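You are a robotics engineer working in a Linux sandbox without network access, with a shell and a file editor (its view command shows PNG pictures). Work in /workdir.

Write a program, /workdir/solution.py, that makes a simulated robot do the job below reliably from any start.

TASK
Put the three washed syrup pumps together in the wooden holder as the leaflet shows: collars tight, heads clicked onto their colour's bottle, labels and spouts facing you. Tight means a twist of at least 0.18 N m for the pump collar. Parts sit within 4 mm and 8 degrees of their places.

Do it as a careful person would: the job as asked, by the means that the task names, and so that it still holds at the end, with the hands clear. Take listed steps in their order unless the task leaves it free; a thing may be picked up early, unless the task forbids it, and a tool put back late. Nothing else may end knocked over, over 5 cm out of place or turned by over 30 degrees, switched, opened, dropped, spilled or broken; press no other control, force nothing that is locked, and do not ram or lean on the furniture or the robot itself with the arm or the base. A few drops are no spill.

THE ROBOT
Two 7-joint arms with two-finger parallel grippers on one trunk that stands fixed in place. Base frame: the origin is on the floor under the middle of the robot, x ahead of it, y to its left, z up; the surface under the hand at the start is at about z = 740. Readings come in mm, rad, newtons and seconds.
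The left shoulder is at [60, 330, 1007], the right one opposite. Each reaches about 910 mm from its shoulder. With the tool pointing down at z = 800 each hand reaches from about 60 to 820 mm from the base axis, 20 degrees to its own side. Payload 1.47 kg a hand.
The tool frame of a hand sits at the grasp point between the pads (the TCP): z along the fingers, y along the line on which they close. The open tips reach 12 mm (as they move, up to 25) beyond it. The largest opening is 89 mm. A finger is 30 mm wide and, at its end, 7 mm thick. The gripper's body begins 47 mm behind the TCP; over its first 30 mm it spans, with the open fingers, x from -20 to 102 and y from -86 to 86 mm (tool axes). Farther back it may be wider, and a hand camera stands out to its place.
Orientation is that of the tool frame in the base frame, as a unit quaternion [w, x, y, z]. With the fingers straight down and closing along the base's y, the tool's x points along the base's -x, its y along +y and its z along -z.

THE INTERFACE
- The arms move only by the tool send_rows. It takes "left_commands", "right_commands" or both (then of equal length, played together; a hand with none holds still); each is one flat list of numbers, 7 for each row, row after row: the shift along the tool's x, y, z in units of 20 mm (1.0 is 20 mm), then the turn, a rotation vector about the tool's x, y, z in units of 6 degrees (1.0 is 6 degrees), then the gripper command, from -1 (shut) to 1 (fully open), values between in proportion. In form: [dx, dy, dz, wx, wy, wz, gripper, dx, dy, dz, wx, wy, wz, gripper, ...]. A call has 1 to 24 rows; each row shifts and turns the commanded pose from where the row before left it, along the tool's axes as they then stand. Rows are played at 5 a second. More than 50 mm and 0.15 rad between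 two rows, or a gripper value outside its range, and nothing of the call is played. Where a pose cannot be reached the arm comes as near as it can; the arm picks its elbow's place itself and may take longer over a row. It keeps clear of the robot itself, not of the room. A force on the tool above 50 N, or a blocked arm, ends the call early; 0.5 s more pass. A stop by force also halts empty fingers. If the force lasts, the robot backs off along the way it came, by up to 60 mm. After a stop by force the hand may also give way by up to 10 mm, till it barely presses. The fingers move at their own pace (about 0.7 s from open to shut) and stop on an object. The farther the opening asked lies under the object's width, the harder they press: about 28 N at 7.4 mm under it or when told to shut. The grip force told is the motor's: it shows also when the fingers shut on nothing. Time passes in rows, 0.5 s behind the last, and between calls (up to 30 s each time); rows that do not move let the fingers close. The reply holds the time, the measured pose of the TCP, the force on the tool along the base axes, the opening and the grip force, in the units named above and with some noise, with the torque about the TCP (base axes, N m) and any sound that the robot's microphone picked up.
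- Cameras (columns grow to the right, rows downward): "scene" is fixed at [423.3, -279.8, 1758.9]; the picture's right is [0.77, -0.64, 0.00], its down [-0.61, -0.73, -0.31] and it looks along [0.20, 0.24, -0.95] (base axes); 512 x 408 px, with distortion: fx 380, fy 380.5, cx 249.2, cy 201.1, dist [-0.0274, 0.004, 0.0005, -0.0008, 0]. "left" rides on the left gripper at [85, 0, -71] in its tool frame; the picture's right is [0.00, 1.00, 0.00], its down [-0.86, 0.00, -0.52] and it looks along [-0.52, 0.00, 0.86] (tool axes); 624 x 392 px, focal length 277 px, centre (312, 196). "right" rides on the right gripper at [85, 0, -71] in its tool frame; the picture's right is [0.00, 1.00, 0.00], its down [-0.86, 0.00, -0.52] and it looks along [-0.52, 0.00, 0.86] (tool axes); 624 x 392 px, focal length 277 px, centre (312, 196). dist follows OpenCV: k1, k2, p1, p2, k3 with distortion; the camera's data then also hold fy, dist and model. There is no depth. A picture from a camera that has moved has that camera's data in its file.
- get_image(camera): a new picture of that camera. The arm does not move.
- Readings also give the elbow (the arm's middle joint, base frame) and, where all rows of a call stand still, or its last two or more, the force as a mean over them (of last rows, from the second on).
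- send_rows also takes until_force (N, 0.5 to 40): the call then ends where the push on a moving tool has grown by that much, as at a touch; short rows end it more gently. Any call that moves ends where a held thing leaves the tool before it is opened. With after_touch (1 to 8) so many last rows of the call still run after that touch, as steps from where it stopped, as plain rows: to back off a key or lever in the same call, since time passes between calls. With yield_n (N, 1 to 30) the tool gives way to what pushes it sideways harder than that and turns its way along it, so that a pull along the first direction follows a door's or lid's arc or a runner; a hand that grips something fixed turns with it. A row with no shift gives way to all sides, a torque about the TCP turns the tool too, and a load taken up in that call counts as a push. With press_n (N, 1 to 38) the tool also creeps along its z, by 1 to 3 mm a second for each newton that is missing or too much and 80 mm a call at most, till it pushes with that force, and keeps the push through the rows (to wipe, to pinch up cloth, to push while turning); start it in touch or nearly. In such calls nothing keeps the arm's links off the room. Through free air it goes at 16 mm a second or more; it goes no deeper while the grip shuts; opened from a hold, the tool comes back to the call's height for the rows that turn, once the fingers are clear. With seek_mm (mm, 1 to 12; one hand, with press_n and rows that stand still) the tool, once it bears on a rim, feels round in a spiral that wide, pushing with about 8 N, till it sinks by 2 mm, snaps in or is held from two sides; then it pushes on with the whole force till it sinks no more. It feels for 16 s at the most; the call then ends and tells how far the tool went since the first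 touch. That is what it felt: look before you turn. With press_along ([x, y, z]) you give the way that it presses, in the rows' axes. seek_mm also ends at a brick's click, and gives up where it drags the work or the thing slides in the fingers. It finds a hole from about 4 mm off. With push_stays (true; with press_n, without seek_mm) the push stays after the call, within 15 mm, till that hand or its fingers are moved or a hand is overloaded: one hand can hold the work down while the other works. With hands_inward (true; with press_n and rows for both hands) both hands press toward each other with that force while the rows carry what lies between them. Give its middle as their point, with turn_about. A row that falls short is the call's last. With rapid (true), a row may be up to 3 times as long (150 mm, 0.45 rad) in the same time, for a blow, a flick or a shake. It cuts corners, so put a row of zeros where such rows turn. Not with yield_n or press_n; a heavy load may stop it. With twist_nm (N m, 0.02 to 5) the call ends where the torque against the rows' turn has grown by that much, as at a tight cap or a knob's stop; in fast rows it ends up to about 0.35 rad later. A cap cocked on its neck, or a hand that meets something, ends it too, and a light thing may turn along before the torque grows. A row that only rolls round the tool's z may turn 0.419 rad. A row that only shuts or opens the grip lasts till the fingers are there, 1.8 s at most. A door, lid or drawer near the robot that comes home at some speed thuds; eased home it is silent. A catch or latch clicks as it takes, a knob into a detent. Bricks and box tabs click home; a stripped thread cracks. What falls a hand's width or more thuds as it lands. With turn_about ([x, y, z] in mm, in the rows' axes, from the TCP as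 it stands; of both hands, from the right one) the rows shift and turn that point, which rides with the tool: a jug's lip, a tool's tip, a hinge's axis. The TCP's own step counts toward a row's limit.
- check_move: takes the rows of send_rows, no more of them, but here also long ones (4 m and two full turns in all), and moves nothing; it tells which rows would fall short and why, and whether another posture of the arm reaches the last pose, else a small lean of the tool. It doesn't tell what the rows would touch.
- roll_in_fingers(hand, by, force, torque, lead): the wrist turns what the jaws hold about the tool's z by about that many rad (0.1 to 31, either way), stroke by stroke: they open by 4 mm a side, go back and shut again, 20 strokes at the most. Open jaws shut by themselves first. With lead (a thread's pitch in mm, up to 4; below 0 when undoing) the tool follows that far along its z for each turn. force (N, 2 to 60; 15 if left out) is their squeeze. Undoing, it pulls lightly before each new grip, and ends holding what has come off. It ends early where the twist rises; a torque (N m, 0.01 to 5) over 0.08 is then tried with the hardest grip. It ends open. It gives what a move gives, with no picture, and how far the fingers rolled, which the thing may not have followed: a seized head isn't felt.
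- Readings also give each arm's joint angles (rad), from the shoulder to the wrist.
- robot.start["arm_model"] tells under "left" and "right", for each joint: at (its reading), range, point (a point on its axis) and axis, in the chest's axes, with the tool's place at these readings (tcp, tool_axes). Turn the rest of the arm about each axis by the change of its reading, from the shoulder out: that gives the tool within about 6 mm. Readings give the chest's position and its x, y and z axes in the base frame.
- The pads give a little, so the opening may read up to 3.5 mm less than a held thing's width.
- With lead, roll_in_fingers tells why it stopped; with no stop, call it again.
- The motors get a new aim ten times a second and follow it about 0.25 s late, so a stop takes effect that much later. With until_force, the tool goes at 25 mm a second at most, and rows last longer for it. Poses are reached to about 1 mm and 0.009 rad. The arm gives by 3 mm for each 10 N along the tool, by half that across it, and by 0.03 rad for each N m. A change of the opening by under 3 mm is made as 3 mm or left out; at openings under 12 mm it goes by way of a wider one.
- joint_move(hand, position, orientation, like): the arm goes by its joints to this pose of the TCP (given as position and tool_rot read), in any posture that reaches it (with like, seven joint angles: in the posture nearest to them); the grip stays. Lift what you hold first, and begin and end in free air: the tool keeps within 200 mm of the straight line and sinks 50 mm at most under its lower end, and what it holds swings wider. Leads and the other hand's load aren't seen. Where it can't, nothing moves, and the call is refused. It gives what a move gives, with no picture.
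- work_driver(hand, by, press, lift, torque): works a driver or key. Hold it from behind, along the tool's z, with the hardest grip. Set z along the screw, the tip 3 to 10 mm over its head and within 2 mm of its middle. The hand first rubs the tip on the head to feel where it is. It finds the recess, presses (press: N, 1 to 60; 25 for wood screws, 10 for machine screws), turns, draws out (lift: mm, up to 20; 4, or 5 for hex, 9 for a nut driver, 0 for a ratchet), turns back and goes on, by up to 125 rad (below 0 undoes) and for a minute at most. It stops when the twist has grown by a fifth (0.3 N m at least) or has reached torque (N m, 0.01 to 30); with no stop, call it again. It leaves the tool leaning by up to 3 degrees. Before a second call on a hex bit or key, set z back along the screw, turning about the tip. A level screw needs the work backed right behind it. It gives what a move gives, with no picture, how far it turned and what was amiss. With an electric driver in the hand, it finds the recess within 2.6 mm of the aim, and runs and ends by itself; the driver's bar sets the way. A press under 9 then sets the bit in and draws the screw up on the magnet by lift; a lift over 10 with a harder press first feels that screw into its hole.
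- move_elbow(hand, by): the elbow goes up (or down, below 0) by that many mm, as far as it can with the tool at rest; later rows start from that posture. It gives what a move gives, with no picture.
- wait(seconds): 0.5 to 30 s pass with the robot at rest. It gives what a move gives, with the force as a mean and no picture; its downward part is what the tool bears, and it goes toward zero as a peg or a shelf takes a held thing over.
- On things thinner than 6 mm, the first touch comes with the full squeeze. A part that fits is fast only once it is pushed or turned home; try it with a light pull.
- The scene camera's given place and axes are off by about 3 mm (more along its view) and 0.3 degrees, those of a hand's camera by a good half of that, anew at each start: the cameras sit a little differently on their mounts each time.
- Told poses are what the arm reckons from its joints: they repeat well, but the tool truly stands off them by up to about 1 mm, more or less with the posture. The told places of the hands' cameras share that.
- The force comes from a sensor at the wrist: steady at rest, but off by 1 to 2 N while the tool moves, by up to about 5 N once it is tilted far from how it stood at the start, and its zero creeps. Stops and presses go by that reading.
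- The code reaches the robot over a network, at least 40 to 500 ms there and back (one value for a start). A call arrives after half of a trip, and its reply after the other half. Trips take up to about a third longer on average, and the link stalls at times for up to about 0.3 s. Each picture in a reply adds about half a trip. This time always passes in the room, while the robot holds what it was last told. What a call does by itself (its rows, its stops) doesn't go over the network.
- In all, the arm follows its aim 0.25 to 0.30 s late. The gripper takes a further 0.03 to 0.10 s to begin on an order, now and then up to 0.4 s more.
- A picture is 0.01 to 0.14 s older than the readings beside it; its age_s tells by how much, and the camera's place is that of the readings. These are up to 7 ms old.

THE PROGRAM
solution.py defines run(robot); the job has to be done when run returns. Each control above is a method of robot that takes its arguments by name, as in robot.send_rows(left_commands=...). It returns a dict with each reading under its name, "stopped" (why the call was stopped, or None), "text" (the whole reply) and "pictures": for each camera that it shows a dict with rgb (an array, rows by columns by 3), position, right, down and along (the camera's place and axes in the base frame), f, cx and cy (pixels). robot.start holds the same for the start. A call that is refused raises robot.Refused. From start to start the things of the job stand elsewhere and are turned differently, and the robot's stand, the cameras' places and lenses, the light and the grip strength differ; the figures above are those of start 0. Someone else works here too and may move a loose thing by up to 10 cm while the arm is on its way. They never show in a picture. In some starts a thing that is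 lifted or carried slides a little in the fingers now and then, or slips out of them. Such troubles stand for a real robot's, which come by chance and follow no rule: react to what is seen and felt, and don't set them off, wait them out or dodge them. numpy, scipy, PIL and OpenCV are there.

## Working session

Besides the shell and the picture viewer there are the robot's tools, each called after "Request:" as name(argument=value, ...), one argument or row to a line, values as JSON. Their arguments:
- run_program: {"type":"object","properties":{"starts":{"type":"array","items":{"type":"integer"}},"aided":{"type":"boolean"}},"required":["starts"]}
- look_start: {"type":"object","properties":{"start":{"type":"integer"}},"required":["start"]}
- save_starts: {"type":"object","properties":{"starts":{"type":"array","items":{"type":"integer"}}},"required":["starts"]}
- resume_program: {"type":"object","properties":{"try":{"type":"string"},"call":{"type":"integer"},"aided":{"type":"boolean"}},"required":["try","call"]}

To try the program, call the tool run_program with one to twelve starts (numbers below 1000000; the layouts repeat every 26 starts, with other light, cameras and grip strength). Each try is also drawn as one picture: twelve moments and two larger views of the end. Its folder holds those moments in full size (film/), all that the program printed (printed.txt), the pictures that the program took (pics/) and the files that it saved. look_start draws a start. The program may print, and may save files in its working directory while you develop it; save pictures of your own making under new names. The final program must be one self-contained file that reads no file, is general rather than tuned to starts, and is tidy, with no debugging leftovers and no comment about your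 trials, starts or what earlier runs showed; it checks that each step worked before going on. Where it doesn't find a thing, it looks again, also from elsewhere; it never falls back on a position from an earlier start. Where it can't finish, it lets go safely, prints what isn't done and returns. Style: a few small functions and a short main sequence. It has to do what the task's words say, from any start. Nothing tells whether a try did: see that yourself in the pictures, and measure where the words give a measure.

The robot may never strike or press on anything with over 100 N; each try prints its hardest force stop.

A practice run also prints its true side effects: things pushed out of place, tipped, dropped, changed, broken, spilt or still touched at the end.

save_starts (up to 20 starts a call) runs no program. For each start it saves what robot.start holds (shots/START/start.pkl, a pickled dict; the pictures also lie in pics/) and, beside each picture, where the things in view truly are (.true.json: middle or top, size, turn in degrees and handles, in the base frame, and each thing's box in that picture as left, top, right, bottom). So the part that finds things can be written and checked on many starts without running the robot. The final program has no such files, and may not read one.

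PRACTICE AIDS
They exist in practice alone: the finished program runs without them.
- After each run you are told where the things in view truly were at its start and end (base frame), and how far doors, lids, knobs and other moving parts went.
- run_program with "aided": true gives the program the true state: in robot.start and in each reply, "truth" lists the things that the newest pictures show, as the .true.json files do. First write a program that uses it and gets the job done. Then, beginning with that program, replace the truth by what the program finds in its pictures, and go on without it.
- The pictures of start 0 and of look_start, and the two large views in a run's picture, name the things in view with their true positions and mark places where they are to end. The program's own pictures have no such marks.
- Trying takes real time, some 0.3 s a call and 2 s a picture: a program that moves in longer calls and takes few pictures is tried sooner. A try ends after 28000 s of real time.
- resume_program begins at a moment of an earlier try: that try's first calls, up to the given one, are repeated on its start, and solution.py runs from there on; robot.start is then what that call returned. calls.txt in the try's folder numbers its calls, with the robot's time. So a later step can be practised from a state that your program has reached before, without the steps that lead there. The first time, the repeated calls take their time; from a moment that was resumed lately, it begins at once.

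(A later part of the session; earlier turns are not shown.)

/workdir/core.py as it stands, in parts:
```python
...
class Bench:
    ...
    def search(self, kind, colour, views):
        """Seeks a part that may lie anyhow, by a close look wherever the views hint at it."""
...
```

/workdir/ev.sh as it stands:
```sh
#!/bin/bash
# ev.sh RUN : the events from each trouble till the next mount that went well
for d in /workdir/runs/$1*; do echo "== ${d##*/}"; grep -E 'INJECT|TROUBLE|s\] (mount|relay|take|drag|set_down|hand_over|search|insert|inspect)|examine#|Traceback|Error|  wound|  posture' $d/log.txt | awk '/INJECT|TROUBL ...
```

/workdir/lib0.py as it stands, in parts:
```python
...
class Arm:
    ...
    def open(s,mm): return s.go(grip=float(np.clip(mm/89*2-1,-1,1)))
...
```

Request:
run_program(
  starts=[543,554],
)

```text
start 543: the program ran to its end; ended at 2979 s after 1403 calls; force stops 0; side effects: sy head on the floor; picture: runs/060_start543/film.png
truly, at the start (base frame, mm): vanilla pump bottle middle [764.0, 136.0, 803.0], turned 39.0 degrees; pump barrel middle [711.0, -245.0, 816.0], turned -74.0 degrees; pump piston middle [559.0, -462.0, 776.0], turned -79.0 degrees; cherry pump bottle middle [664.0, 151.0, 803.0], turned -63.0 degrees; pump barrel middle [725.0, -293.0, 816.0], turned -74.0 degrees; pump piston middle [569.0, -511.0, 776.0], turned -79.0 degrees; mint pump bottle middle [758.0, 264.0, 803.0], turned 10.0 degrees; pump barrel middle [738.0, -341.0, 816.0], turned -74.0 degrees; pump piston middle [578.0, -560.0, 776.0], turned -79.0 degrees; pump collar middle [664.0, -19.0, 753.0], turned 167.0 degrees; yellow pump head middle [826.0, -109.0, 752.0], turned -169.0 degrees; pump collar middle [369.0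, -117.0, 753.0], turned 74.0 degrees; red pump head middle [741.0, 38.0, 752.0], turned -153.0 degrees; pump collar middle [740.0, -148.0, 753.0], turned 123.0 degrees; green pump head middle [533.0, -151.0, 752.0], turned 16.0 degrees; piston holder middle [569.0, -511.0, 752.0], turned -79.0 degrees
truly, at the end (base frame, mm): vanilla pump bottle middle [495.0, -20.0, 803.0], turned -73.0 degrees; cherry pump bottle middle [600.0, -200.0, 807.0], turned -89.0 degrees; pump piston middle [600.0, -201.0, 881.0], turned -40.0 degrees; mint pump bottle middle [601.0, -289.0, 807.0], turned -90.0 degrees; pump piston middle [495.0, -19.0, 877.0], turned 8.0 degrees; pump collar middle [600.0, -200.0, 868.0], turned 138.0 degrees; yellow pump head middle [478.0, -24.0, 909.0], turned -75.0 degrees; pump collar middle [495.0, -20.0, 864.0], turned 67.0 degrees; pump collar middle [601.0, -289.0, 868.0], turned 146.0 degrees; green pump head middle [583.0, -288.0, 913.0], turned -94.0 degrees; piston holder middle [568.0, -511.0, 752.0], turned -79.0 degrees
Setback: the head slipped out of the fingers.
Setback: the head slipped out of the fingers.
Setback: the head does not click.
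Setback: the collar is not where it was.
Setback: the collar is not where it was.
Setback: the collar is not where it was.
Setback: the collar is not where it was.
Setback: the collar is not where it was.
Not done: the yellow pump lacks its head.
Not done: the red pump lacks its head.

start 554: the program ran to its end; ended at 1904 s after 800 calls; force stops 0; side effects: none; picture: runs/060_start554/film.png
truly, at the start (base frame, mm): vanilla pump bottle middle [775.0, 11.0, 803.0], turned 180.0 degrees; pump barrel middle [699.0, -157.0, 816.0], turned -88.0 degrees; pump piston middle [437.0, -234.0, 776.0], turned -69.0 degrees; cherry pump bottle middle [625.0, 400.0, 803.0], turned 34.0 degrees; pump barrel middle [700.0, -207.0, 816.0], turned -88.0 degrees; pump piston middle [455.0, -281.0, 776.0], turned -69.0 degrees; mint pump bottle middle [653.0, 90.0, 803.0], turned -166.0 degrees; pump barrel middle [702.0, -257.0, 816.0], turned -88.0 degrees; pump piston middle [473.0, -328.0, 776.0], turned -69.0 degrees; pump collar middle [618.0, -116.0, 753.0], turned 110.0 degrees; yellow pump head middle [679.0, 2.0, 752.0], turned -169.0 degrees; pump collar middle [654.0, 186.0, 753.0], turned 139.0 degrees; red pump head middle [648.0, 324.0, 752.0], turned 107.0 degrees; pump collar middle [663.0, 267.0, 753.0], turned -177.0 degrees; green pump head middle [782.0, 137.0, 752.0], turned 179.0 degrees; piston holder middle [455.0, -281.0, 752.0], turned -69.0 degrees
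truly, at the end (base frame, mm): vanilla pump bottle middle [550.0, 40.0, 807.0], turned -89.0 degrees; pump piston middle [549.0, -139.0, 881.0], turned -64.0 degrees; cherry pump bottle middle [551.0, -50.0, 807.0], turned -90.0 degrees; pump piston middle [550.0, -50.0, 881.0], turned -13.0 degrees; mint pump bottle middle [550.0, -139.0, 807.0], turned -90.0 degrees; pump piston middle [550.0, 40.0, 881.0], turned 4.0 degrees; pump collar middle [550.0, -139.0, 868.0], turned 72.0 degrees; yellow pump head middle [532.0, 41.0, 913.0], turned -92.0 degrees; pump collar middle [550.0, 40.0, 868.0], turned 90.0 degrees; red pump head middle [533.0, -50.0, 914.0], turned -90.0 degrees; pump collar middle [551.0, -50.0, 868.0], turned 152.0 degrees; green pump head middle [530.0, -141.0, 912.0], turned -89.0 degrees; piston holder middle [454.0, -282.0, 752.0], turned -69.0 degrees
Setback: the fingers missed the collar.
```

```bash
cd /workdir && ./ev.sh 060_start543 130 90
```

```text
== 060_start543
46 TROUBLE the head slipped out of the fingers
62 wound right [ 2 0 -2 2 0 0 -0]
63 wound right [ 2 0 -2 2 0 1. -0]
64 posture right [ 408 -442 1070. ] [-0 -0 0. 2 0 0 -0]
76 search head yellow
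79 wound left [ 2 -1 -1 1 -1 1 -1]
80 wound left [ 2 -1 -1 1 -1. 1 -1]
81 posture left [504 142 992. ] [-1. 0 1 1 -0 1 -1]
93 examine#178 head [523 137 752] merit 0.44 edge 0.46 tilt 72
106 examine#217 head [663 152 852] merit 0.15 edge 0.49 tilt 90
106 take head:green@[ 528 -135 740] grip(left,w26,o37,c42)
114 set_down left [ 455. -201. 740.]
123 take bottle:red@[664 149 740] grip(left,w49,o69,c1)
131 set_down left [455. -26. 740.]
140 take bottle:red@[455 -26 740. ] grip(right,w49,o69,c3)
141 wound left [-2 1 2 2 -0 1 0]
142 wound left [-2 1. 2 2. -0 2. 0]
143 posture left [ 317 512 1150. ] [-0 -0 -0 2. -0. 1 0. ]
 ok
550 TROUBLE the head slipped out of the fingers
560 wound left [ 2 0 -1 2 0 0 0]
561 wound left [ 2 0 -2. 2. 0 0 0]
562 posture left [ 533 121 1083] [ 0. -0 0 2 -0 0 0]
579 search head red
591 examine#388 head [ 597 -110 857] merit 0.22 edge 0.62 tilt 92
618 search head red
630 examine#459 head [ 600. -114 847] merit 0.11 edge 0.45 tilt 99
643 examine#498 head [ 596 -203 851] merit 0.26 edge 0.72 tilt 79
643 drag head:yellow@[533 130 748]
670 examine#576 head [508 155 753] merit 0.42 edge 0.45 tilt 173
670 take head:yellow@[509 157 766] grip(left,w17.5,o37.5,c5)
681 hand_over
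697 set_down right [455. -50 740. ]
715 examine#657 head [454. -51 752] merit 0.76 edge 0.78 tilt 1
715 take head:yellow@[454. -51 740. ] grip(right,w26,o46,c1)
749 TROUBLE the head does not click
749 set_down right [454 -51. 740]
767 wound left [ 2 0 -1 2 -0 0 0]
768 wound left [ 2 0 -2. 2 0. 0 0]
769 posture left [ 533 121 1070. ] [ 0. -0 0 2 -0 0 0]
786 search head yellow
798 examine#769 head [484 -42 909] merit 0.47 edge 0.66 tilt 4
811 examine#808 head [484 -43. 909] merit 0.51 edge 0.70 tilt 5
811 search head red
824 examine#879 head [ 601 -194. 848] merit 0.08 edge 0.42 tilt 93
837 examine#918 head [ 587 -118 913] merit 0.03 edge 0.17 tilt 5
839 wound right [-2 0 2 2 -0 1 0]
840 wound right [-2 0 2 2. -0 1 0]
841 posture right [ 317 -512 1150. ] [-0 -0 -0 2. -0. 1 0. ]
867 search head red
879 examine#989 head [ 597 -202 848] merit 0.23 edge 0.74 tilt 75
892 examine#1028 head [ 602 -115 857] merit 0.06 edge 0.32 tilt 99
892 take head:yellow@[485 -42 897] grip(right,w26,o46,c3)
900 TROUBLE the collar is not where it was
900 set_down right [486 -41 898]
916 wound left [ 2 -0 -2. 1 -1 1 1. ]
917 wound left [ 2 -0 -1 1 -1 1 0]
918 posture left [ 645 73 1070. ] [ 0 0 -0 1 -0 0 0]
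937 search head red
949 examine#1106 head [ 589 -109. 864] merit -0.00 edge 0.24 tilt 70
962 examine#1145 head [ 596 -200 857] merit 0.15 edge 0.49 tilt 103
989 search head red
996 wound right [-2 -0 2 1 0 1 -0]
997 wound right [-2 -0 2 1 0 1 -0]
998 posture right [ 579 -208 1060] [-0 0 0 1 -0 1 -0]
1004 examine#1216 head [ 599. -196 850] merit 0.20 edge 0.59 tilt 86
1017 examine#1255 head [ 602 -109 854. ] merit 0.04 edge 0.29 tilt 87
1017 take head:yellow@[490. -38 898] grip(right,w26,o46,c7)
1025 TROUBLE the collar is not where it was
1025 set_down right [491 -36 899]
1038 wound left [ 2 -0 -1 1 -1 1 1]
1039 wound left [ 2 -0 -1 1 -1 1 1. ]
1040 posture left [ 645 73 1070. ] [ 0 0 -0 1 -0 0 0]
1059 search head red
1071 examine#1333 head [ 597 -202 852] merit 0.23 edge 0.64 tilt 89
1084 examine#1372 head [ 605 -113 846] merit 0.02 edge 0.31 tilt 87
1093 wound left [ 2 -0 -2 1 -0 0 0]
1094 wound left [ 2 -0 -2 1 -0 0 0]
1095 posture left [ 605 18 1070. ] [ 0. 0 0 1 -0 0 0]
1114 search head red
1121 wound right [-2 -0 2 1 0 1 -0]
1122 wound right [-2 -0 2 1 0 1 -0]
1123 posture right [ 570 -196 1038. ] [-0 0 0 1 -0 1 -0]
1129 examine#1443 head [ 599 -198 862] merit 0.26 edge 0.69 tilt 86
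1142 examine#1482 head [ 607 -116 912] merit 0.04 edge 0.15 tilt 156
1142 take head:yellow@[489 -34 898] grip(right,w26,o46,c11)
1150 TROUBLE the collar is not where it was
1150 set_down right [491 -34 898]
1182 search head red
1194 examine#1560 head [ 599 -194 848] merit 0.11 edge 0.44 tilt 93
```

View /workdir/runs/060_start543/film.png

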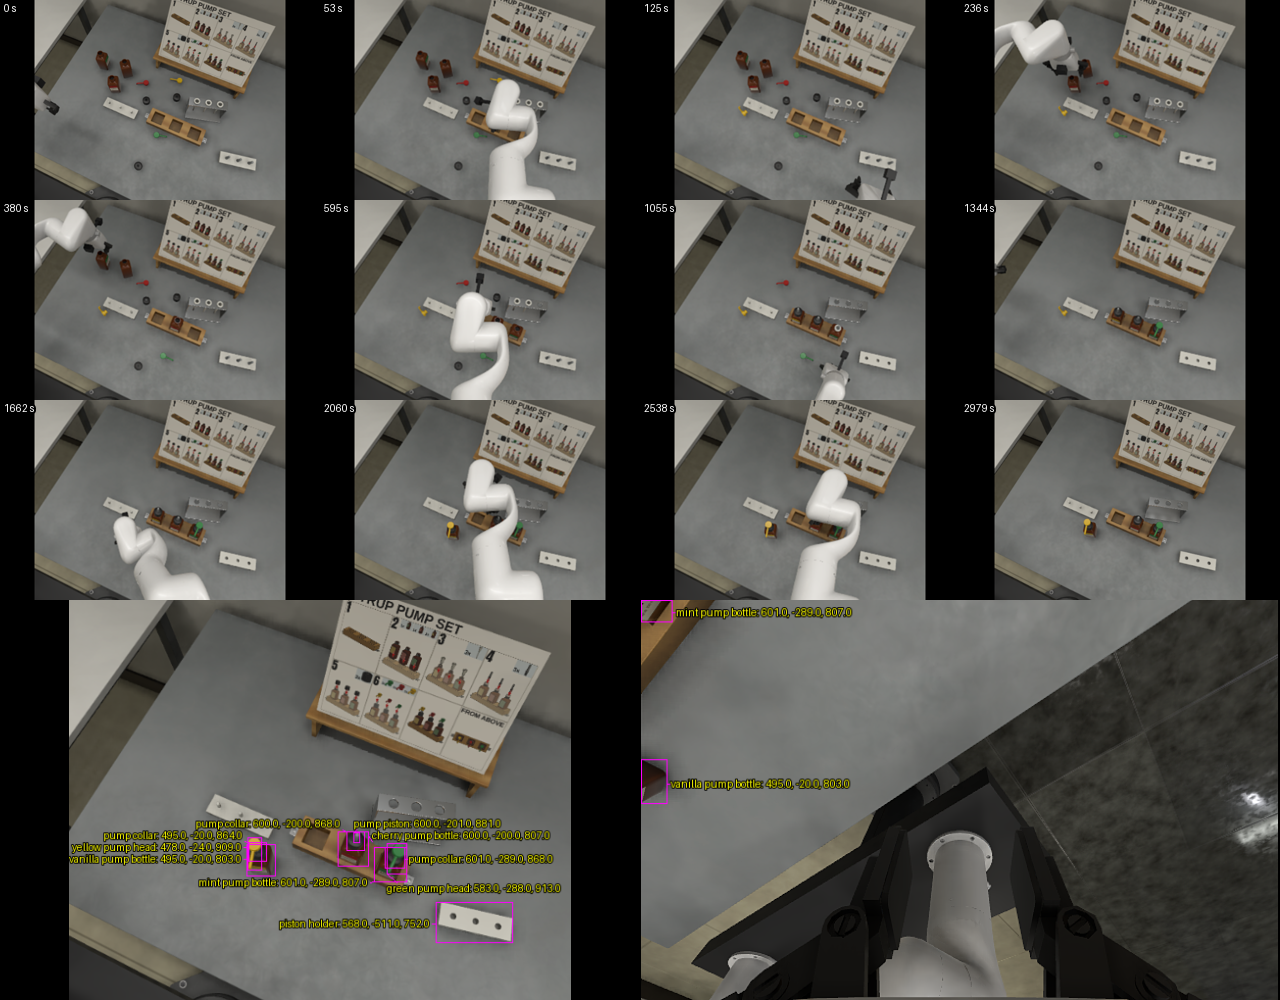

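```bash
cd /workdir && awk -F'[][ ]' '$2>=538 && $2<=551' runs/060_start543/log.txt | cut -c1-190; echo ......; awk -F'[][ ]' '$2>=715 && $2<=762' runs/060_start543/log.txt | cut -c1-190; echo ....;  awk -F'[][ ]' '$2>=30 && $2<=47' runs/060_start543/log.txt | cut -c1-190 | tail -22
```

```text
[540 1230s]   fit#312 take head 0.92 top [747.9  22.5 764.8] d [-1.2  1.4  0.4] r [ 0.1  0.5 -0.7] tilt 1.3 yaw 116
[541 1237s]   feel [745.6  25.5 804.9] err [0.5 0.5 0.6] F [-0.6 -0.7 -1. ] op 46.4 [-64.  31.   2.]
[542 1237s]   fit#313 take head 0.88 top [747.4  22.7 764.3] d [-0.5  0.3 -0.5] r [-1.8 -0.1  1. ] tilt 2.5 yaw 117
[542 1237s]   fit#314 take head 0.89 top [747.5  22.8 763.8] d [ 0.1  0.1 -0.4] r [-0.5  0.3 -0. ] tilt 2.7 yaw 117
[547 1244s]   feel [745.6  26.4 771.2] err [-0.4  0.9  0.2] F [-0.7 -0.8 -1.4] op 46.4 [-63.  32.  -0.]
[548 1245s]   open 0 -> 27.9 [745.2  27.1 771.6] F [-0.6 -1.  -1.4]
[549 1246s] set_down left [ 455.  -100.9  740. ]
[550 1249s]    ! stopped in row 14 (left hand): the held thing left the tool; heard: thud
[550 1249s] TROUBLE the head slipped out of the fingers
[551 1251s]    ! None heard: thud, thud, thud, thud
[551 1251s]   open 46 -> 46.0 [451.7 -98.6 974.1] F [-0.7 -0.4 -1.6]
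[551 1251s] survey
......
[715 1637s]   fit#583 match_from head 0.78 top [453.9 -51.2 764.5] d [-1.  -0.3  0.5] r [-1.4 -0.6 -0.7] tilt 1.5 yaw -140
[715 1637s]   fit#584 match_from head 0.76 top [453.9 -51.2 764.4] d [-0.  0. -0.] r [-0.3 -0.1  0. ] tilt 1.9 yaw -140
[715 1637s]   fit#585 match_from head 0.77 top [453.9 -51.3 764.4] d [-1.  -0.4  0.4] r [-0.6 -0.3 -0.6] tilt 0.7 yaw -140
[715 1637s]   fit#586 match_from head 0.78 top [453.9 -51.3 764.5] d [-0.   0.   0.1] r [-0.3 -0.1 -0.1] tilt 1.0 yaw -140
[715 1637s]   fit#587 match_from head 0.26 top [450.8 -50.2 747.3] d [-4.1  0.7  7.3] r [0.9 8.  1.3] tilt 171.9 yaw -138
[715 1637s]   fit#588 match_from head 0.40 top [453.9 -50.8 751.6] d [ 3.1 -0.6  4.3] r [ 2.5 -3.2 -2.1] tilt 174.1 yaw -140
[715 1637s]   fit#589 match_from head 0.27 top [454.3 -51.2 740. ] d [-0.7 -0.3  0.3] r [ 0.4 -0.2 -1.4] tilt 179.5 yaw -141
[715 1637s]   fit#590 match_from head 0.28 top [454.3 -51.1 740.1] d [0.  0.1 0.2] r [ 0.3 -0.1  0. ] tilt 179.2 yaw -141
[715 1637s]   fit#591 match_from head 0.43 top [453.9 -51.3 752.5] d [-1.6 -4.1  2.7] r [-6.1 -1.  -0.7] tilt 176.7 yaw -140
[715 1637s]   fit#592 match_from head 0.47 top [454.1 -51.4 752.8] d [ 0.2 -0.1  0.3] r [-1.3 -1.7 -0.1] tilt 178.4 yaw -140
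[715 1637s]   fit#593 match_from head 0.19 top [452.1 -45.  739.6] d [-3.9  4.1 -0.1] r [-0.1 -0.1  0.7] tilt 179.8 yaw -139
[715 1637s]   fit#594 match_from head 0.19 top [451.9 -44.9 739.7] d [-0.1  0.2  0. ] r [-0.   0.3 -2. ] tilt 179.8 yaw -141
[715 1637s]   fit#595 match_from head 0.68 top [454.2 -51.  765.4] d [-2.4 -0.1 -8. ] r [-6.  -1.8 -0.1] tilt 3.1 yaw -140
[715 1637s]   fit#596 match_from head 0.77 top [453.9 -51.2 764.4] d [-0.3 -0.2 -1. ] r [-4.6 -1.6 -0.6] tilt 1.8 yaw -140
[715 1637s]   fit#597 match_from head 0.48 top [457.1 -55.2 763. ] d [-3.9  0.9  0.5] r [-8.  -3.4 -1.2] tilt 49.0 yaw -140
[715 1637s]   fit#598 match_from head 0.49 top [457.  -55.3 763.1] d [-0.1 -0.1  0.1] r [-0.5 -0.6 -0.1] tilt 48.3 yaw -140
[715 1637s]   fit#599 match_from head 0.36 top [456.4 -53.6 756.2] d [-5.6  3.3  0.2] r [-0.6  0.7  1.3] tilt 71.2 yaw -139
[715 1637s]   fit#600 match_from head 0.36 top [456.4 -53.3 756.3] d [0.1 0.2 0.2] r [-0.1  0.1  0.1] tilt 71.3 yaw -138
[715 1637s]   fit#601 match_from head 0.30 top [448.9 -44.9 750.6] d [ 0.6 -4.6  1. ] r [-11.7  -0.9   4.4] tilt 131.8 yaw -135
[715 1637s]   fit#602 match_from head 0.33 top [450.6 -47.2 752.2] d [ 1.7 -2.3  1.6] r [-4.9 -7.7 -2.2] tilt 140.7 yaw -138
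[715 1637s]   fit#603 match_from head 0.27 top [449.5 -44.3 752.3] d [ 1.2 -5.6  0.1] r [-0.2  0.5 -6.1] tilt 108.9 yaw -147
[715 1637s]   fit#604 match_from head 0.30 top [450.2 -43.5 752.1] d [ 0.7  0.8 -0.2] r [-0.3  0.   0. ] tilt 109.1 yaw -147
[715 1637s]   fit#605 match_from head 0.52 top [451.1 -47.9 763. ] d [-1.8 -0.7 -0.7] r [-1.6  1.1  3. ] tilt 49.6 yaw -141
[715 1637s]   fit#606 match_from head 0.52 top [451.  -47.9 762.9] d [-0.  -0.  -0.1] r [-0.3  0.   0. ] tilt 49.8 yaw -140
[715 1637s]   fit#607 match_from head 0.35 top [451.2 -48.8 763.9] d [-1.2  0.3  0.2] r [-0.   0.4 -2.6] tilt 41.1 yaw -147
[715 1637s]   fit#608 match_from head 0.37 top [451.3 -48.9 763.9] d [ 0.1 -0.1  0. ] r [-0.   0.3 -0.1] tilt 40.9 yaw -148
[715 1637s]   fit#609 match_from head 0.33 top [458.3 -55.6 752.2] d [-5.9  5.6  4.2] r [0.7 7.6 0.7] tilt 136.1 yaw -143
[715 1637s]   fit#610 match_from head 0.31 top [457.7 -55.5 752.1] d [-0.6  0.1 -0. ] r [ 3.9  2.7 -0.6] tilt 140.8 yaw -143
[715 1637s]   fit#611 match_from head 0.22 top [460.1 -56.4 751.2] d [-5.9  5.1  0. ] r [-0.1  0.2  6.4] tilt 118.7 yaw -135
[715 1637s]   fit#612 match_from head 0.25 top [460.1 -56.2 751.4] d [-0.   0.3  0.2] r [-0.1 -0.3  3.4] tilt 118.4 yaw -132
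[715 1637s]   fit#613 match_from head 0.38 top [456.1 -53.3 753. ] d [-1.9 -1.1  3.4] r [-1.   4.2 -1.6] tilt 151.0 yaw -140
[715 1637s]   fit#614 match_from head 0.37 top [455.9 -52.9 753.3] d [-0.2  0.4  0.3] r [2.7 1.4 0.4] tilt 154.0 yaw -139
[715 1637s]   fit#615 match_from head 0.21 top [457.9 -51.9 743.8] d [ 1.1 -2.6  0.2] r [-0.3 -0.4 -1. ] tilt 162.1 yaw -141
[715 1637s]   fit#616 match_from head 0.24 top [457.6 -52.1 744.1] d [-0.2 -0.2  0.3] r [ 0.  -0.3 -2.1] tilt 161.8 yaw -143
[715 1637s]   fit#617 match_from head 0.42 top [449.7 -49.  766.7] d [ 0.9 -5.1 -3.4] r [-0.9 -4.5 -0.1] tilt 35.2 yaw -138
[715 1637s]   fit#618 match_from head 0.44 top [450.  -48.5 766.5] d [ 0.3  0.5 -0.3] r [-2.6 -0.4 -0.9] tilt 37.2 yaw -138
[715 1637s]   fit#619 match_from head 0.37 top [451.8 -50.3 765.2] d [ 2.5 -3.2 -0.3] r [-0.   0.7 -5.3] tilt 19.7 yaw -146
[715 1637s]   fit#620 match_from head 0.40 top [451.7 -50.3 764.9] d [-0.2  0.  -0.3] r [0.  0.6 0.4] tilt 19.2 yaw -145
[715 1637s]   fit#621 match_from head 0.36 top [458.1 -55.6 758.2] d [-2.4 -0.2  3.1] r [-1.7  1.3 -2.3] tilt 99.4 yaw -140
[715 1637s]   fit#622 match_from head 0.39 top [458.  -55.5 758.4] d [-0.1  0.1  0.1] r [2.3 1.  0.3] tilt 101.8 yaw -139
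[715 1637s]   fit#623 match_from head 0.29 top [460.4 -58.3 752.9] d [-0.3 -2.7  0. ] r [-0.1  0.4 -3.8] tilt 90.2 yaw -141
[715 1637s]   fit#624 match_from head 0.29 top [459.8 -59.1 753. ] d [-0.6 -0.7  0.1] r [-0.2  0.3 -0.7] tilt 90.3 yaw -142
[715 1637s]   fit#625 match_from head 0.35 top [448.4 -45.5 762.9] d [ 4.  -7.2  3.6] r [5.1 3.5 1.3] tilt 74.0 yaw -136
[715 1637s]   fit#626 match_from head 0.38 top [447.9 -46.1 764.4] d [-0.5 -0.6  1.5] r [3.8 1.4 0.1] tilt 70.3 yaw -137
[715 1637s]   fit#627 match_from head 0.27 top [444.9 -44.4 755.9] d [ 0.1 -6.   0. ] r [0.1 0.2 2.7] tilt 71.0 yaw -135
[715 1637s]   fit#628 match_from head 0.28 top [445.3 -44.1 755.9] d [ 0.4  0.4 -0.1] r [ 0.1  0.1 -0.5] tilt 70.9 yaw -135
[715 1637s]   fit#629 match_from head 0.78 top [453.8 -51.2 764.4] d [-6.1  0.1 -0.1] r [-1.  -0.6  0.1] tilt 2.1 yaw -140
[715 1637s]   fit#630 match_from head 0.78 top [453.9 -51.2 764.4] d [ 0.  -0.   0.1] r [ 0.1  0.2 -0.2] tilt 2.0 yaw -140
[715 1637s]   fit#631 match_from head 0.77 top [454.  -51.4 764.4] d [-6.   0.1  0.4] r [-0.5 -0.2  0.1] tilt 0.5 yaw -140
[715 1637s]   fit#632 match_from head 0.77 top [453.9 -51.3 764.5] d [-0.   0.1  0.1] r [-0.3 -0.2 -0.1] tilt 0.9 yaw -140
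[715 1637s]   fit#633 match_from head 0.75 top [453.8 -51.1 764.2] d [-3.1 -5.  -0.3] r [-3.4 -2.  -0.3] tilt 4.9 yaw -140
[715 1637s]   fit#634 match_from head 0.77 top [453.8 -51.2 764.4] d [ 0.1 -0.1  0.2] r [2.3 1.3 0.2] tilt 2.3 yaw -140
[715 1637s]   fit#635 match_from head 0.78 top [453.9 -51.3 764.4] d [-3.1 -5.   0.4] r [-0.7 -0.3  0.2] tilt 0.8 yaw -140
[715 1637s]   fit#636 match_from head 0.78 top [453.9 -51.3 764.5] d [-0.  0.  0.] r [-0.3 -0.1 -0.2] tilt 1.1 yaw -140
[715 1637s]   fit#637 match_from head 0.74 top [453.9 -51.5 764.5] d [ 3.  -5.4  0. ] r [ 0.9  0.5 -0.2] tilt 0.1 yaw -140
[715 1637s]   fit#638 match_from head 0.77 top [453.9 -51.2 764.5] d [-0.   0.3 -0. ] r [-1.4 -0.7  0.1] tilt 1.5 yaw -140
[715 1637s]   fit#639 match_from head 0.76 top [453.9 -51.4 764.4] d [ 2.9 -5.1  0.4] r [-0.6 -0.3  0. ] tilt 0.7 yaw -140
[715 1637s]   fit#640 match_from head 0.77 top [453.9 -51.3 764.5] d [0.  0.1 0.1] r [-0.3 -0.1 -0. ] tilt 1.0 yaw -140
[715 1637s]   fit#641 match_from head 0.77 top [453.8 -51.2 764.3] d [ 5.9  0.1 -0.2] r [-2.2 -1.2 -0.1] tilt 3.5 yaw -140
[715 1637s]   fit#642 match_from head 0.78 top [453.9 -51.2 764.4] d [ 0.  -0.   0.1] r [1.2 0.7 0.1] tilt 2.1 yaw -140
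[715 1637s]   fit#643 match_from head 0.78 top [454.  -51.3 764.4] d [6.  0.1 0.4] r [-0.7 -0.2 -0. ] tilt 0.7 yaw -140
[715 1637s]   fit#644 match_from head 0.78 top [453.9 -51.3 764.5] d [-0.   0.1  0.1] r [-0.3 -0.2 -0. ] tilt 1.0 yaw -140
[715 1637s]   fit#645 match_from head 0.78 top [453.8 -51.2 764.3] d [ 2.9  5.3 -0.2] r [-1.4 -0.8 -0. ] tilt 2.6 yaw -140
[715 1637s]   fit#646 match_from head 0.77 top [453.9 -51.2 764.4] d [ 0.1 -0.   0.1] r [ 0.4  0.4 -0. ] tilt 2.0 yaw -140
[715 1637s]   fit#647 match_from head 0.78 top [453.9 -51.4 764.5] d [2.9 5.3 0.5] r [-0.5 -0.2 -0. ] tilt 0.6 yaw -140
[715 1637s]   fit#648 match_from head 0.78 top [453.9 -51.3 764.5] d [-0.   0.1  0.1] r [-0.3 -0.2 -0. ] tilt 0.9 yaw -140
[715 1637s]   fit#649 match_from head 0.77 top [453.8 -51.2 764.4] d [-3.1  5.3 -0.1] r [-1.1 -0.7 -0. ] tilt 2.3 yaw -140
[715 1637s]   fit#650 match_from head 0.77 top [453.9 -51.2 764.4] d [0. 0. 0.] r [ 0.2  0.2 -0. ] tilt 2.0 yaw -140
[715 1637s]   fit#651 match_from head 0.75 top [454.  -51.5 764.5] d [-3.   5.2  0.5] r [-0.2 -0.1 -0. ] tilt 0.2 yaw -140
[715 1637s]   fit#652 match_from head 0.77 top [454.  -51.3 764.5] d [-0.   0.1  0.1] r [-0.4 -0.1 -0. ] tilt 0.6 yaw -140
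[715 1637s]   fit#653 match_from head 0.36 top [453.6 -51.  750.2] d [-0.5  0.7  9.7] r [-4.6  0.   1.5] tilt 174.5 yaw -139
[715 1637s]   fit#654 match_from head 0.48 top [454.3 -51.9 752.2] d [ 0.7 -0.9  1.9] r [ 2.3 -2.4 -1.4] tilt 175.7 yaw -140
[715 1637s]   fit#655 match_from head 0.27 top [454.2 -51.2 740. ] d [0.2 0.2 0.3] r [ 0.4 -0.2 -0.7] tilt 179.6 yaw -141
[715 1637s]   fit#656 match_from head 0.28 top [454.3 -51.1 740.1] d [0.  0.1 0.2] r [ 0.3 -0.2  0. ] tilt 179.2 yaw -141
[715 1637s]   examine#657 head guess [455.  -50.9 752. ] -> [454.  -51.5 752.5] merit 0.76 edge 0.78 tilt 1 views 4
[715 1637s] take head:yellow@[454.  -51.5 740. ] grip(right,w26,o46,c1)
[717 1651s]   fit#658 take head 0.79 top [454.1 -51.8 764.5] d [ 0.1 -0.4  0.5] r [-0.3  0.6  0.3] tilt 0.7 yaw -140
[718 1659s]   feel [454.3 -51.9 799.7] err [-1.2 -0.5 -1.2] F [-0.3  0.6 -0.6] op 46.4 [40. -1.  0.]
[719 1659s]   fit#659 take head 0.86 top [454.3 -50.9 765.2] d [0.2 0.9 0.7] r [ 0.6 -2.2 -0. ] tilt 1.6 yaw -140
[719 1659s]   fit#660 take head 0.80 top [454.2 -51.3 764.9] d [-0.1 -0.4 -0.3] r [ 0.3 -0.2 -0.3] tilt 1.8 yaw -140
[723 1664s]   feel [454.1 -51.3 769.8] err [-0.3  0.3  0. ] F [ 0.   0.7 -0.1] op 46.4 [40.  2. -0.]
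[724 1665s]   open 0 -> 27.6 [453.9 -51.  770. ] F [-0.1  0.6 -0.2]
[725 1666s] insert yellow
[727 1669s]   fit#661 see_held head 0.76 top [ 565.3 -112.5  966.7] d [-0.2 -1.  -0.4] r [-0.  -0.1  0.7] tilt 0.3 yaw -179
[727 1669s]   fit#662 insert collar 0.75 top [ 601.  -110.6  881.7] d [-0.4  0.3  0.2] r [ 0.   0.2 -0. ] tilt 1.4 yaw -20
[729 1672s]   feel [ 601.3 -109.6  954.6] err [-0.8  0.2  0. ] F [-0.2  0.5 -0.4] op 27.6 [-0. -0.  1.]
[732 1676s]   feel [ 601.3 -109.6  938.6] err [0.4 0.1 1.1] F [-0.2  0.6  1.9] op 27.6 [-0. -0.  0.]
[733 1677s]   feel [ 601.3 -109.6  935.6] err [0.3 0.1 3.1] F [-0.6  0.5  5.7] op 27.6 [-0.  0.  0.]
[733 1677s] click_on
[734 1678s]   press [ 602.  -109.3  938.4] F [-0.9  0.3  8.7]
[735 1678s]   press [ 602.2 -108.8  937.7] F [-1.6  0.  11. ]
[736 1679s]   press [ 601.9 -108.7  937.2] F [-1.1  0.1 12.4]
[737 1680s]   press [ 602.1 -108.6  935.9] F [-1.3 -0.3 14. ]
[738 1681s]   press [ 602.2 -108.5  935.9] F [-1.7 -0.6 15.9]
[739 1682s]   press [ 602.5 -108.3  935.7] F [-2.4 -1.1 18.6]
[740 1682s]   press [ 603.3 -108.3  935.2] F [-2.7 -1.6 20.1]
[741 1683s]   press [ 603.5 -108.2  934.8] F [-3.2 -1.7 23.6]
[742 1684s]   press [ 604.3 -107.8  933.7] F [-2.8 -1.1 23.3]
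[743 1685s]   press [ 604.7 -107.7  932.3] F [-2.  -1.1 24.8]
[744 1686s]   press [ 605.1 -107.7  931.8] F [-2.  -1.7 26. ]
[745 1686s]   press [ 605.1 -107.7  931.8] F [-2.3 -1.5 28.9]
[746 1687s]   press [ 605.3 -107.8  930.9] F [-2.7 -2.  30.6]
[747 1688s]   press [ 605.8 -107.7  929.3] F [-2.5 -2.1 30.9]
[748 1689s]   press [ 606.  -107.7  927.8] F [-1.7 -1.7 31. ]
[749 1690s]   press [ 605.9 -107.4  924.8] F [-1.3 -1.6 30.7]
[749 1690s] TROUBLE the head does not click
[749 1690s] set_down right [454.9 -51.  740.9]
[750 1692s]    ! None heard: snap
[752 1693s]   fit#663 see_held head 0.34 top [454.  -50.7 969.2] d [-0.1  0.3  1.3] r [-0.   0.1 -8. ] tilt 1.6 yaw -148
[755 1699s]    ! touch 
[755 1699s]   feel [453.7 -50.4 766.5] err [  0.5   0.  152. ] F [-0.3  0.7  0.1] op 27.6 [39.  1. -0.]
[756 1700s]    ! touch 
[756 1700s]   feel [453.7 -50.4 766.5] err [  0.5   0.2 152. ] F [-0.3  0.5  0. ] op 27.6 [39.  1. -0.]
[757 1701s]   open 46 -> 46.0 [454.2 -50.3 918.4] F [-0.4  0.9 -0.5]
[757 1701s] survey
....
[35 56s]   find piston piston:None@[ 579.5 -561.3  743.7] 0.82 tilt 0 yaw -79
[35 56s]   find piston piston:None@[ 570.1 -512.2  743.8] 0.80 tilt 0 yaw -79
[35 56s]   find piston piston:None@[ 560.4 -463.5  743.9] 0.76 tilt 0 yaw -79
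[35 56s]   find collar collar:None@[663.9 -19.7 740.4] 0.88 tilt 0 yaw -1
[35 56s]   find collar collar:None@[ 368.7 -118.7  739.6] 0.90 tilt 0 yaw -1
[35 56s]   find collar collar:None@[ 740.2 -148.9  739.9] 0.91 tilt 0 yaw -1
[35 56s]   find head head:yellow@[ 829.  -128.   740.4] 0.85 tilt 1 yaw 100
[35 56s]   find head head:red@[749.6  21.1 740.1] 0.86 tilt 2 yaw 117
[35 56s]   find head head:green@[ 528.3 -135.1  739.5] 0.79 tilt 1 yaw -74
[35 56s] relay head:yellow@[ 829.  -128.   740.4] [ 600.1 -111.   901. ]
[35 56s] take head:yellow@[ 829.  -128.   740.4] grip(right,w62.5,o82.5,c73)
[38 76s]   fit#3 take head 0.92 top [ 828.3 -127.4  765.3] d [-0.4  0.3  0.9] r [ 0.5  0.3 -0.4] tilt 0.5 yaw 100
[39 82s]   feel [ 815.3 -111.3  802.7] err [-0.8  0.  -0. ] F [-1.  -1.   0.9] op 82.8 [10. 50. -0.]
[40 82s]   fit#4 take head 0.89 top [ 828.  -127.   767.3] d [-0.3  0.4  2. ] r [-0.2 -1.7  0.2] tilt 2.2 yaw 100
[40 82s]   fit#5 take head 0.92 top [ 827.9 -126.9  768. ] d [-0.1  0.1  0.6] r [ 0.4 -1.1  0.3] tilt 3.4 yaw 101
[43 86s]   feel [ 814.8 -111.   769.2] err [0.3 0.  0.4] F [-1.1 -1.1  0.9] op 82.8 [11. 53. -0.]
[44 88s]   open 0 -> 63.3 [ 815.2 -111.   769.6] F [-1.  -1.   0.8]
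[45 89s] set_down right [455. -51. 740.]
[46 93s]    ! stopped in row 13 (right hand): the held thing left the tool heard: thud
[46 93s] TROUBLE the head slipped out of the fingers
[47 94s]   open 82.5 -> 82.8 [509.  -47.2 923.7] F [-1.1 -0.8  0.8]
[47 94s] survey
```

```bash
cd /workdir && sed -n '545,552p' runs/060_start543/calls.txt | cut -c1-200; ls runs/060_start543/ | grep -v fit | head -50; ls runs/060_start543/film
```

```text
545 1240.4 s send_rows
546 1241.4 s send_rows
547 1243.6 s send_rows
548 1244.8 s send_rows
549 1246.0 s send_rows
550 1249.4 s send_rows
551 1250.6 s send_rows
552 1253.6 s send_rows
calls.txt
film
film.png
log.txt
pics
printed.txt
search1059.pkl
search1114.pkl
search1182.pkl
search1235.pkl
search1304.pkl
search1362.pkl
search579.pkl
search618.pkl
search76.pkl
search786.pkl
search811.pkl
search867.pkl
search937.pkl
search989.pkl
solution.py
state1017.pkl
state1030.pkl
state1142.pkl
state1156.pkl
state123.pkl
state1260.pkl
state1275.pkl
state1387.pkl
state165.pkl
state2.pkl
state206.pkl
state284.pkl
state306.pkl
state326.pkl
state346.pkl
state366.pkl
state387.pkl
state411.pkl
state438.pkl
state465.pkl
state47.pkl
state504.pkl
state537.pkl
state551.pkl
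state643.pkl
state757.pkl
state892.pkl
state908.pkl
00_0s.png
01_53s.png
02_125s.png
03_236s.png
04_380s.png
05_595s.png
06_1055s.png
07_1344s.png
08_1662s.png
09_2060s.png
10_2538s.png
11_2979s.png
```

```bash
cd /workdir && cat > t_press.py <<'E'
import glob,re,numpy as np
rows=[]
for f in sorted(glob.glob('runs/0[3-6]*/log.txt')):
    L=[l for l in open(f) if 'match_from' not in l]
    for i,l in enumerate(L):
        if l.rstrip().endswith('click_on'):
            pr=[];snap=False
            for m in L[i+1:i+40]:
                if 'snap' in m: snap=True
                g=re.search(r'press \[(.*?)\] F \[(.*?)\]',m)
                if g: pr.append([float(x) for x in g[1].split()+g[2].split()])
                elif 'snap' not in m: break
            if pr:
                pr=np.array(pr);rows.append((f.split('/')[1],len(pr),pr[0,2],pr[-1,2],pr[:,5].max(),np.hypot(*(pr[-1,:2]-pr[0,:2])),snap))
a=np.array([r[1:] for r in rows],float)
print(len(a),'snaps',a[:,-1].sum())
for k,n in enumerate(['n','z0','z1','Fmax','drift']): print(n,np.percentile(a[:,k],[0,10,50,90,97,100]).round(1))
for r in sorted(rows,key=lambda r:r[3])[:10]: print(r)
E
python t_press.py; echo; for d in runs/0[2-6]*; do if [ -f $d/log.txt ]; then s=$(grep -c 'TROUBLE.*slipped' $d/log.txt); i=$(grep -c INJECT $d/log.txt); if [ $s -gt 0 ]; then echo "${d##*/} s$s i$i $(grep -c 'Not done' $d/printed.txt) $(grep 'TROUBLE.*slipped' $d/log.txt | awk '{printf "%s,",$5}')"; fi; fi; done | column -c 200
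```

```text
63 snaps 62.0
n [ 5.   7.   9.  12.  12.3 16. ]
z0 [934.6 935.5 936.5 937.6 938.  938.4]
z1 [924.8 927.4 928.8 930.1 930.9 931.1]
Fmax [14.1 15.9 23.5 27.9 28.9 31. ]
drift [0.6 1.  1.9 3.  3.4 4.3]
('060_start543', 16, np.float64(938.4), np.float64(924.8), np.float64(31.0), np.float64(4.338202392696748), False)
('057_start502', 14, np.float64(936.7), np.float64(924.9), np.float64(27.9), np.float64(3.3241540277189756), True)
('059_start528', 12, np.float64(936.2), np.float64(926.2), np.float64(30.4), np.float64(2.8160255680657), True)
('033_start407', 12, np.float64(935.7), np.float64(926.4), np.float64(27.3), np.float64(2.6000000000000227), True)
('033_start410', 12, np.float64(936.7), np.float64(926.4), np.float64(27.2), np.float64(2.690724809414745), True)
('059_start506', 11, np.float64(936.4), np.float64(927.2), np.float64(27.7), np.float64(3.2557641192198785), True)
('033_start404', 11, np.float64(936.2), np.float64(927.4), np.float64(28.2), np.float64(1.9697715603591783), True)
('057_start502', 12, np.float64(935.8), np.float64(927.4), np.float64(24.4), np.float64(2.6076809620810013), True)
('057_start503', 11, np.float64(936.5), np.float64(927.5), np.float64(25.5), np.float64(2.7313000567495305), True)
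('033_start413', 11, np.float64(936.5), np.float64(927.6), np.float64(27.7), np.float64(2.2360679774997285), True)
bash: column: command not found
```

```bash
cd /workdir && for d in runs/0[2-6]*; do if [ -f $d/log.txt ]; then s=$(grep -c 'TROUBLE.*slipped' $d/log.txt); i=$(grep -c INJECT $d/log.txt); if [ $s -gt 0 ]; then echo -n "${d##*/} i$i nd$(grep -c 'Not done' $d/printed.txt) $(grep 'TROUBLE.*slipped' $d/log.txt | awk '{printf "%s,",$5}') | "; fi; fi; done; echo; grep -h -B1 'TROUBLE.*slipped' runs/0[2-6]*/log.txt | grep -o 'stopped in row [0-9]*' | awk '{printf "%s ",$4}'; echo; cat runs/060_start543/printed.txt | tail -3
```

```text
022_start315 i0 nd0 bottle, | 022_start318 i0 nd1 head, | 022_start320 i0 nd3 bottle, | 022_start323 i0 nd1 collar,collar,head, | 025_start320 i0 nd1 collar,head,head,head, | 025_start323 i0 nd3 bottle,bottle,bottle,barrel, | 026_start0 i5 nd0 bottle,barrel,piston,collar,head, | 026_start1 i1 nd0 bottle, | 026_start2 i5 nd0 bottle,barrel,piston,collar,head, | 026_start3 i5 nd0 bottle,barrel,piston,collar,head, | 033_start412 i0 nd1 bottle,collar, | 033_start415 i0 nd0 collar, | 034_start0 i4 nd0 bottle,bottle,bottle,bottle, | 034_start1 i2 nd0 bottle,bottle,bottle, | 034_start10 i3 nd3 piston,piston,piston, | 034_start11 i1 nd0 barrel, | 034_start3 i5 nd0 collar,collar,head,head,head, | 034_start4 i0 nd3 bottle,bottle, | 034_start5 i6 nd1 collar,collar,collar,head,head,head, | 034_start6 i1 nd0 barrel, | 034_start7 i3 nd3 collar,bottle,collar,collar,collar, | 034_start8 i2 nd0 bottle,bottle, | 039_start7 i0 nd0 collar, | 040_start12 i6 nd0 barrel,barrel,barrel,piston,piston,piston, | 040_start13 i6 nd3 barrel,barrel,barrel,piston,piston,piston,piston, | 040_start14 i6 nd3 barrel,barrel,barrel,piston,piston,piston, | 040_start15 i6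 nd0 barrel,barrel,barrel,piston,piston,piston, | 040_start16 i6 nd0 bottle,barrel,barrel,barrel,piston,piston,piston, | 040_start17 i3 nd3 bottle,barrel,barrel,barrel,barrel, | 040_start18 i1 nd3 barrel, | 040_start19 i6 nd0 barrel,barrel,barrel,piston,piston,piston, | 040_start20 i6 nd0 barrel,barrel,barrel,piston,piston,piston, | 040_start21 i6 nd0 barrel,barrel,barrel,piston,piston,piston, | 040_start22 i6 nd0 barrel,barrel,barrel,piston,piston,piston, | 040_start23 i4 nd3 barrel,barrel,barrel,piston, | 046_start17 i0 nd0 barrel, | 057_start502 i3 nd0 bottle,bottle,barrel,piston, | 057_start503 i5 nd0 bottle,barrel,piston,collar,head, | 057_start504 i2 nd3 barrel,piston, | 060_start543 i0 nd2 head,head, | 
13 6 6 4 5 3 16 11 3 7 16 24 8 3 16 12 3 11 17 7 7 8 12 4 4 5 8 13 14 
Setback: the collar is not where it was.
Not done: the yellow pump lacks its head.
Not done: the red pump lacks its head.
```

View /workdir/runs/060_start543/film/07_1344s.png

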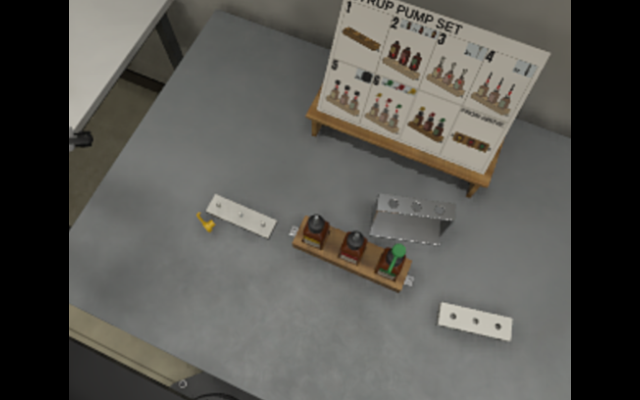

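```bash
cd /workdir && cat > t_press2.py <<'E'
import glob,re,sys,numpy as np
for f in sys.argv[1:]:
    L=[l for l in open(f'runs/{f}/log.txt') if 'match_from' not in l]
    for i,l in enumerate(L):
        if l.rstrip().endswith('click_on'):
            out=[]
            for m in L[i+1:i+40]:
                g=re.search(r'press \[(.*?)\] F \[(.*?)\]',m)
                if g: p=[float(x) for x in g[1].split()+g[2].split()];out.append(f'{p[2]-900:.1f}/{p[5]:.0f}')
                elif 'snap' in m: out.append('SNAP')
                else: break
            nxt=[re.sub(r'.*?(inspect|measure_head) head','',m).strip()[:90] for m in L[i+1:i+60] if 'inspect head' in m and 'fit#' in m][:1]
            print(f,' '.join(out),nxt)
E
python t_press2.py 060_start543 057_start502 059_start528 033_start407 060_start554 059_start505
```

```text
060_start543 35.8/7 35.4/8 33.9/10 33.6/11 33.5/14 33.1/16 32.7/18 32.2/18 SNAP 28.1/17 ['0.65 top [ 601.7 -290.7  926.4] d [ 0.5 -0.   1.4] r [ 0.2 -0.  -3.4] tilt 0.2 yaw 177']
060_start543 38.4/9 37.7/11 37.2/12 35.9/14 35.9/16 35.7/19 35.2/20 34.8/24 33.7/23 32.3/25 31.8/26 31.8/29 30.9/31 29.3/31 27.8/31 24.8/31 []
057_start502 36.7/6 36.4/8 35.7/10 35.3/12 34.1/14 34.0/16 33.7/19 33.5/22 33.5/22 33.3/25 32.1/28 30.5/26 28.5/26 SNAP 24.9/25 ['0.74 top [552.5 -49.4 926.3] d [2.  0.7 1.3] r [0.  0.5 0.6] tilt 0.5 yaw -179']
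057_start502 35.8/3 35.4/5 35.4/8 35.1/10 33.7/12 33.7/13 33.5/16 33.2/18 32.9/21 32.4/22 32.1/24 SNAP 27.4/22 ['0.70 top [550.6  40.  926.1] d [0.7 0.2 1.1] r [ 0.   0.1 -1.1] tilt 0.2 yaw 179']
057_start502 38.2/5 37.4/7 36.9/9 35.5/10 35.5/12 35.2/14 35.0/17 34.6/20 34.1/21 33.8/24 SNAP 29.1/20 ['0.69 top [ 547.  -139.7  926.1] d [-2.7  0.4  1.1] r [-0.2 -0.6 -0.5] tilt 0.6 yaw 179']
059_start528 36.2/10 35.8/11 34.5/13 34.4/16 34.2/17 33.6/20 33.4/22 33.2/25 32.9/26 32.7/29 31.5/30 SNAP 26.2/26 ['0.78 top [551.6 -50.1 926.3] d [1.5 1.2 1.3] r [0.  0.1 0. ] tilt 0.1 yaw -180']
059_start528 37.0/9 36.3/10 35.3/12 35.1/15 34.9/16 34.4/19 34.0/21 33.5/22 SNAP 29.9/21 ['0.70 top [551.7  38.8 926.4] d [0.5 0.1 1.4] r [-0.   0.1  0.2] tilt 0.1 yaw 179']
059_start528 36.6/8 35.8/10 34.9/12 34.4/15 34.2/16 33.7/19 33.4/23 32.9/23 SNAP 28.7/21 ['0.65 top [ 551.  -140.6  926.4] d [0.5 0.3 1.4] r [ 0.  -0.   1.8] tilt 0.1 yaw -178']
033_start407 36.9/6 35.9/8 34.9/10 34.6/12 34.2/15 34.0/16 33.5/19 33.1/22 SNAP 29.0/18 ['0.66 top [ 601.4 -287.4  924.4] d [-0.1  0.9 -0.6] r [-0.2 -0.5 -0.5] tilt 0.6 yaw 180']
033_start407 35.5/6 34.8/8 34.1/10 33.6/12 33.2/14 32.7/13 SNAP 29.2/14 ['0.65 top [ 601.8 -198.6  926.8] d [ 0.2 -0.3  1.8] r [0.1 0.1 0.2] tilt 0.1 yaw -180']
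033_start407 35.7/8 35.4/9 34.9/12 33.8/13 33.8/16 33.5/19 33.2/22 32.9/23 32.6/27 31.9/27 28.6/21 SNAP 26.4/25 ['0.78 top [ 603.3 -108.7  926.3] d [2.  0.1 1.3] r [0.1 0.3 0.4] tilt 0.3 yaw -180']
060_start554 36.8/9 36.3/11 35.9/13 34.6/14 34.5/17 34.2/19 33.9/21 33.5/24 32.9/26 31.8/24 SNAP 27.7/24 ['0.77 top [551.1 -50.1 925.9] d [1.2 0.2 0.9] r [ 0.1 -0.   0.2] tilt 0.1 yaw -180']
060_start554 38.0/10 37.4/11 36.2/12 36.1/15 36.1/16 35.8/18 35.2/21 34.8/24 34.7/25 34.3/28 SNAP 29.1/24 ['0.73 top [551.   39.9 926.7] d [ 0.7 -0.3  1.7] r [ 0.2  0.2 -1.5] tilt 0.2 yaw 179']
060_start554 36.5/8 34.8/9 34.8/11 34.5/14 33.9/17 33.7/18 33.3/21 33.1/24 SNAP 28.7/21 ['0.70 top [ 548.8 -139.3  926.4] d [-1.1  0.6  1.4] r [-0.1  0.  -1. ] tilt 0.1 yaw 180']
059_start505 36.4/10 35.1/10 34.9/13 34.5/15 34.3/17 34.0/19 33.5/22 33.5/23 SNAP 29.1/20 ['0.72 top [ 600.4 -158.6  925.5] d [1.  0.9 0.5] r [-0.2  0.1  1.3] tilt 0.3 yaw -179']
059_start505 36.8/8 35.5/9 35.3/11 34.8/14 34.4/16 34.1/18 33.7/20 SNAP 30.0/17 ['0.63 top [ 599.4 -339.8  926.1] d [-0.3 -0.4  1.1] r [ 0.2 -0.1 -0.7] tilt 0.2 yaw 179']
059_start505 35.4/11 35.0/13 34.8/16 34.5/18 34.1/20 33.7/23 33.4/24 SNAP 29.1/22 ['0.76 top [ 599.  -249.   924.2] d [-0.6  0.6 -0.8] r [-0.4 -0.5 -0.6] tilt 0.7 yaw 180']
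```

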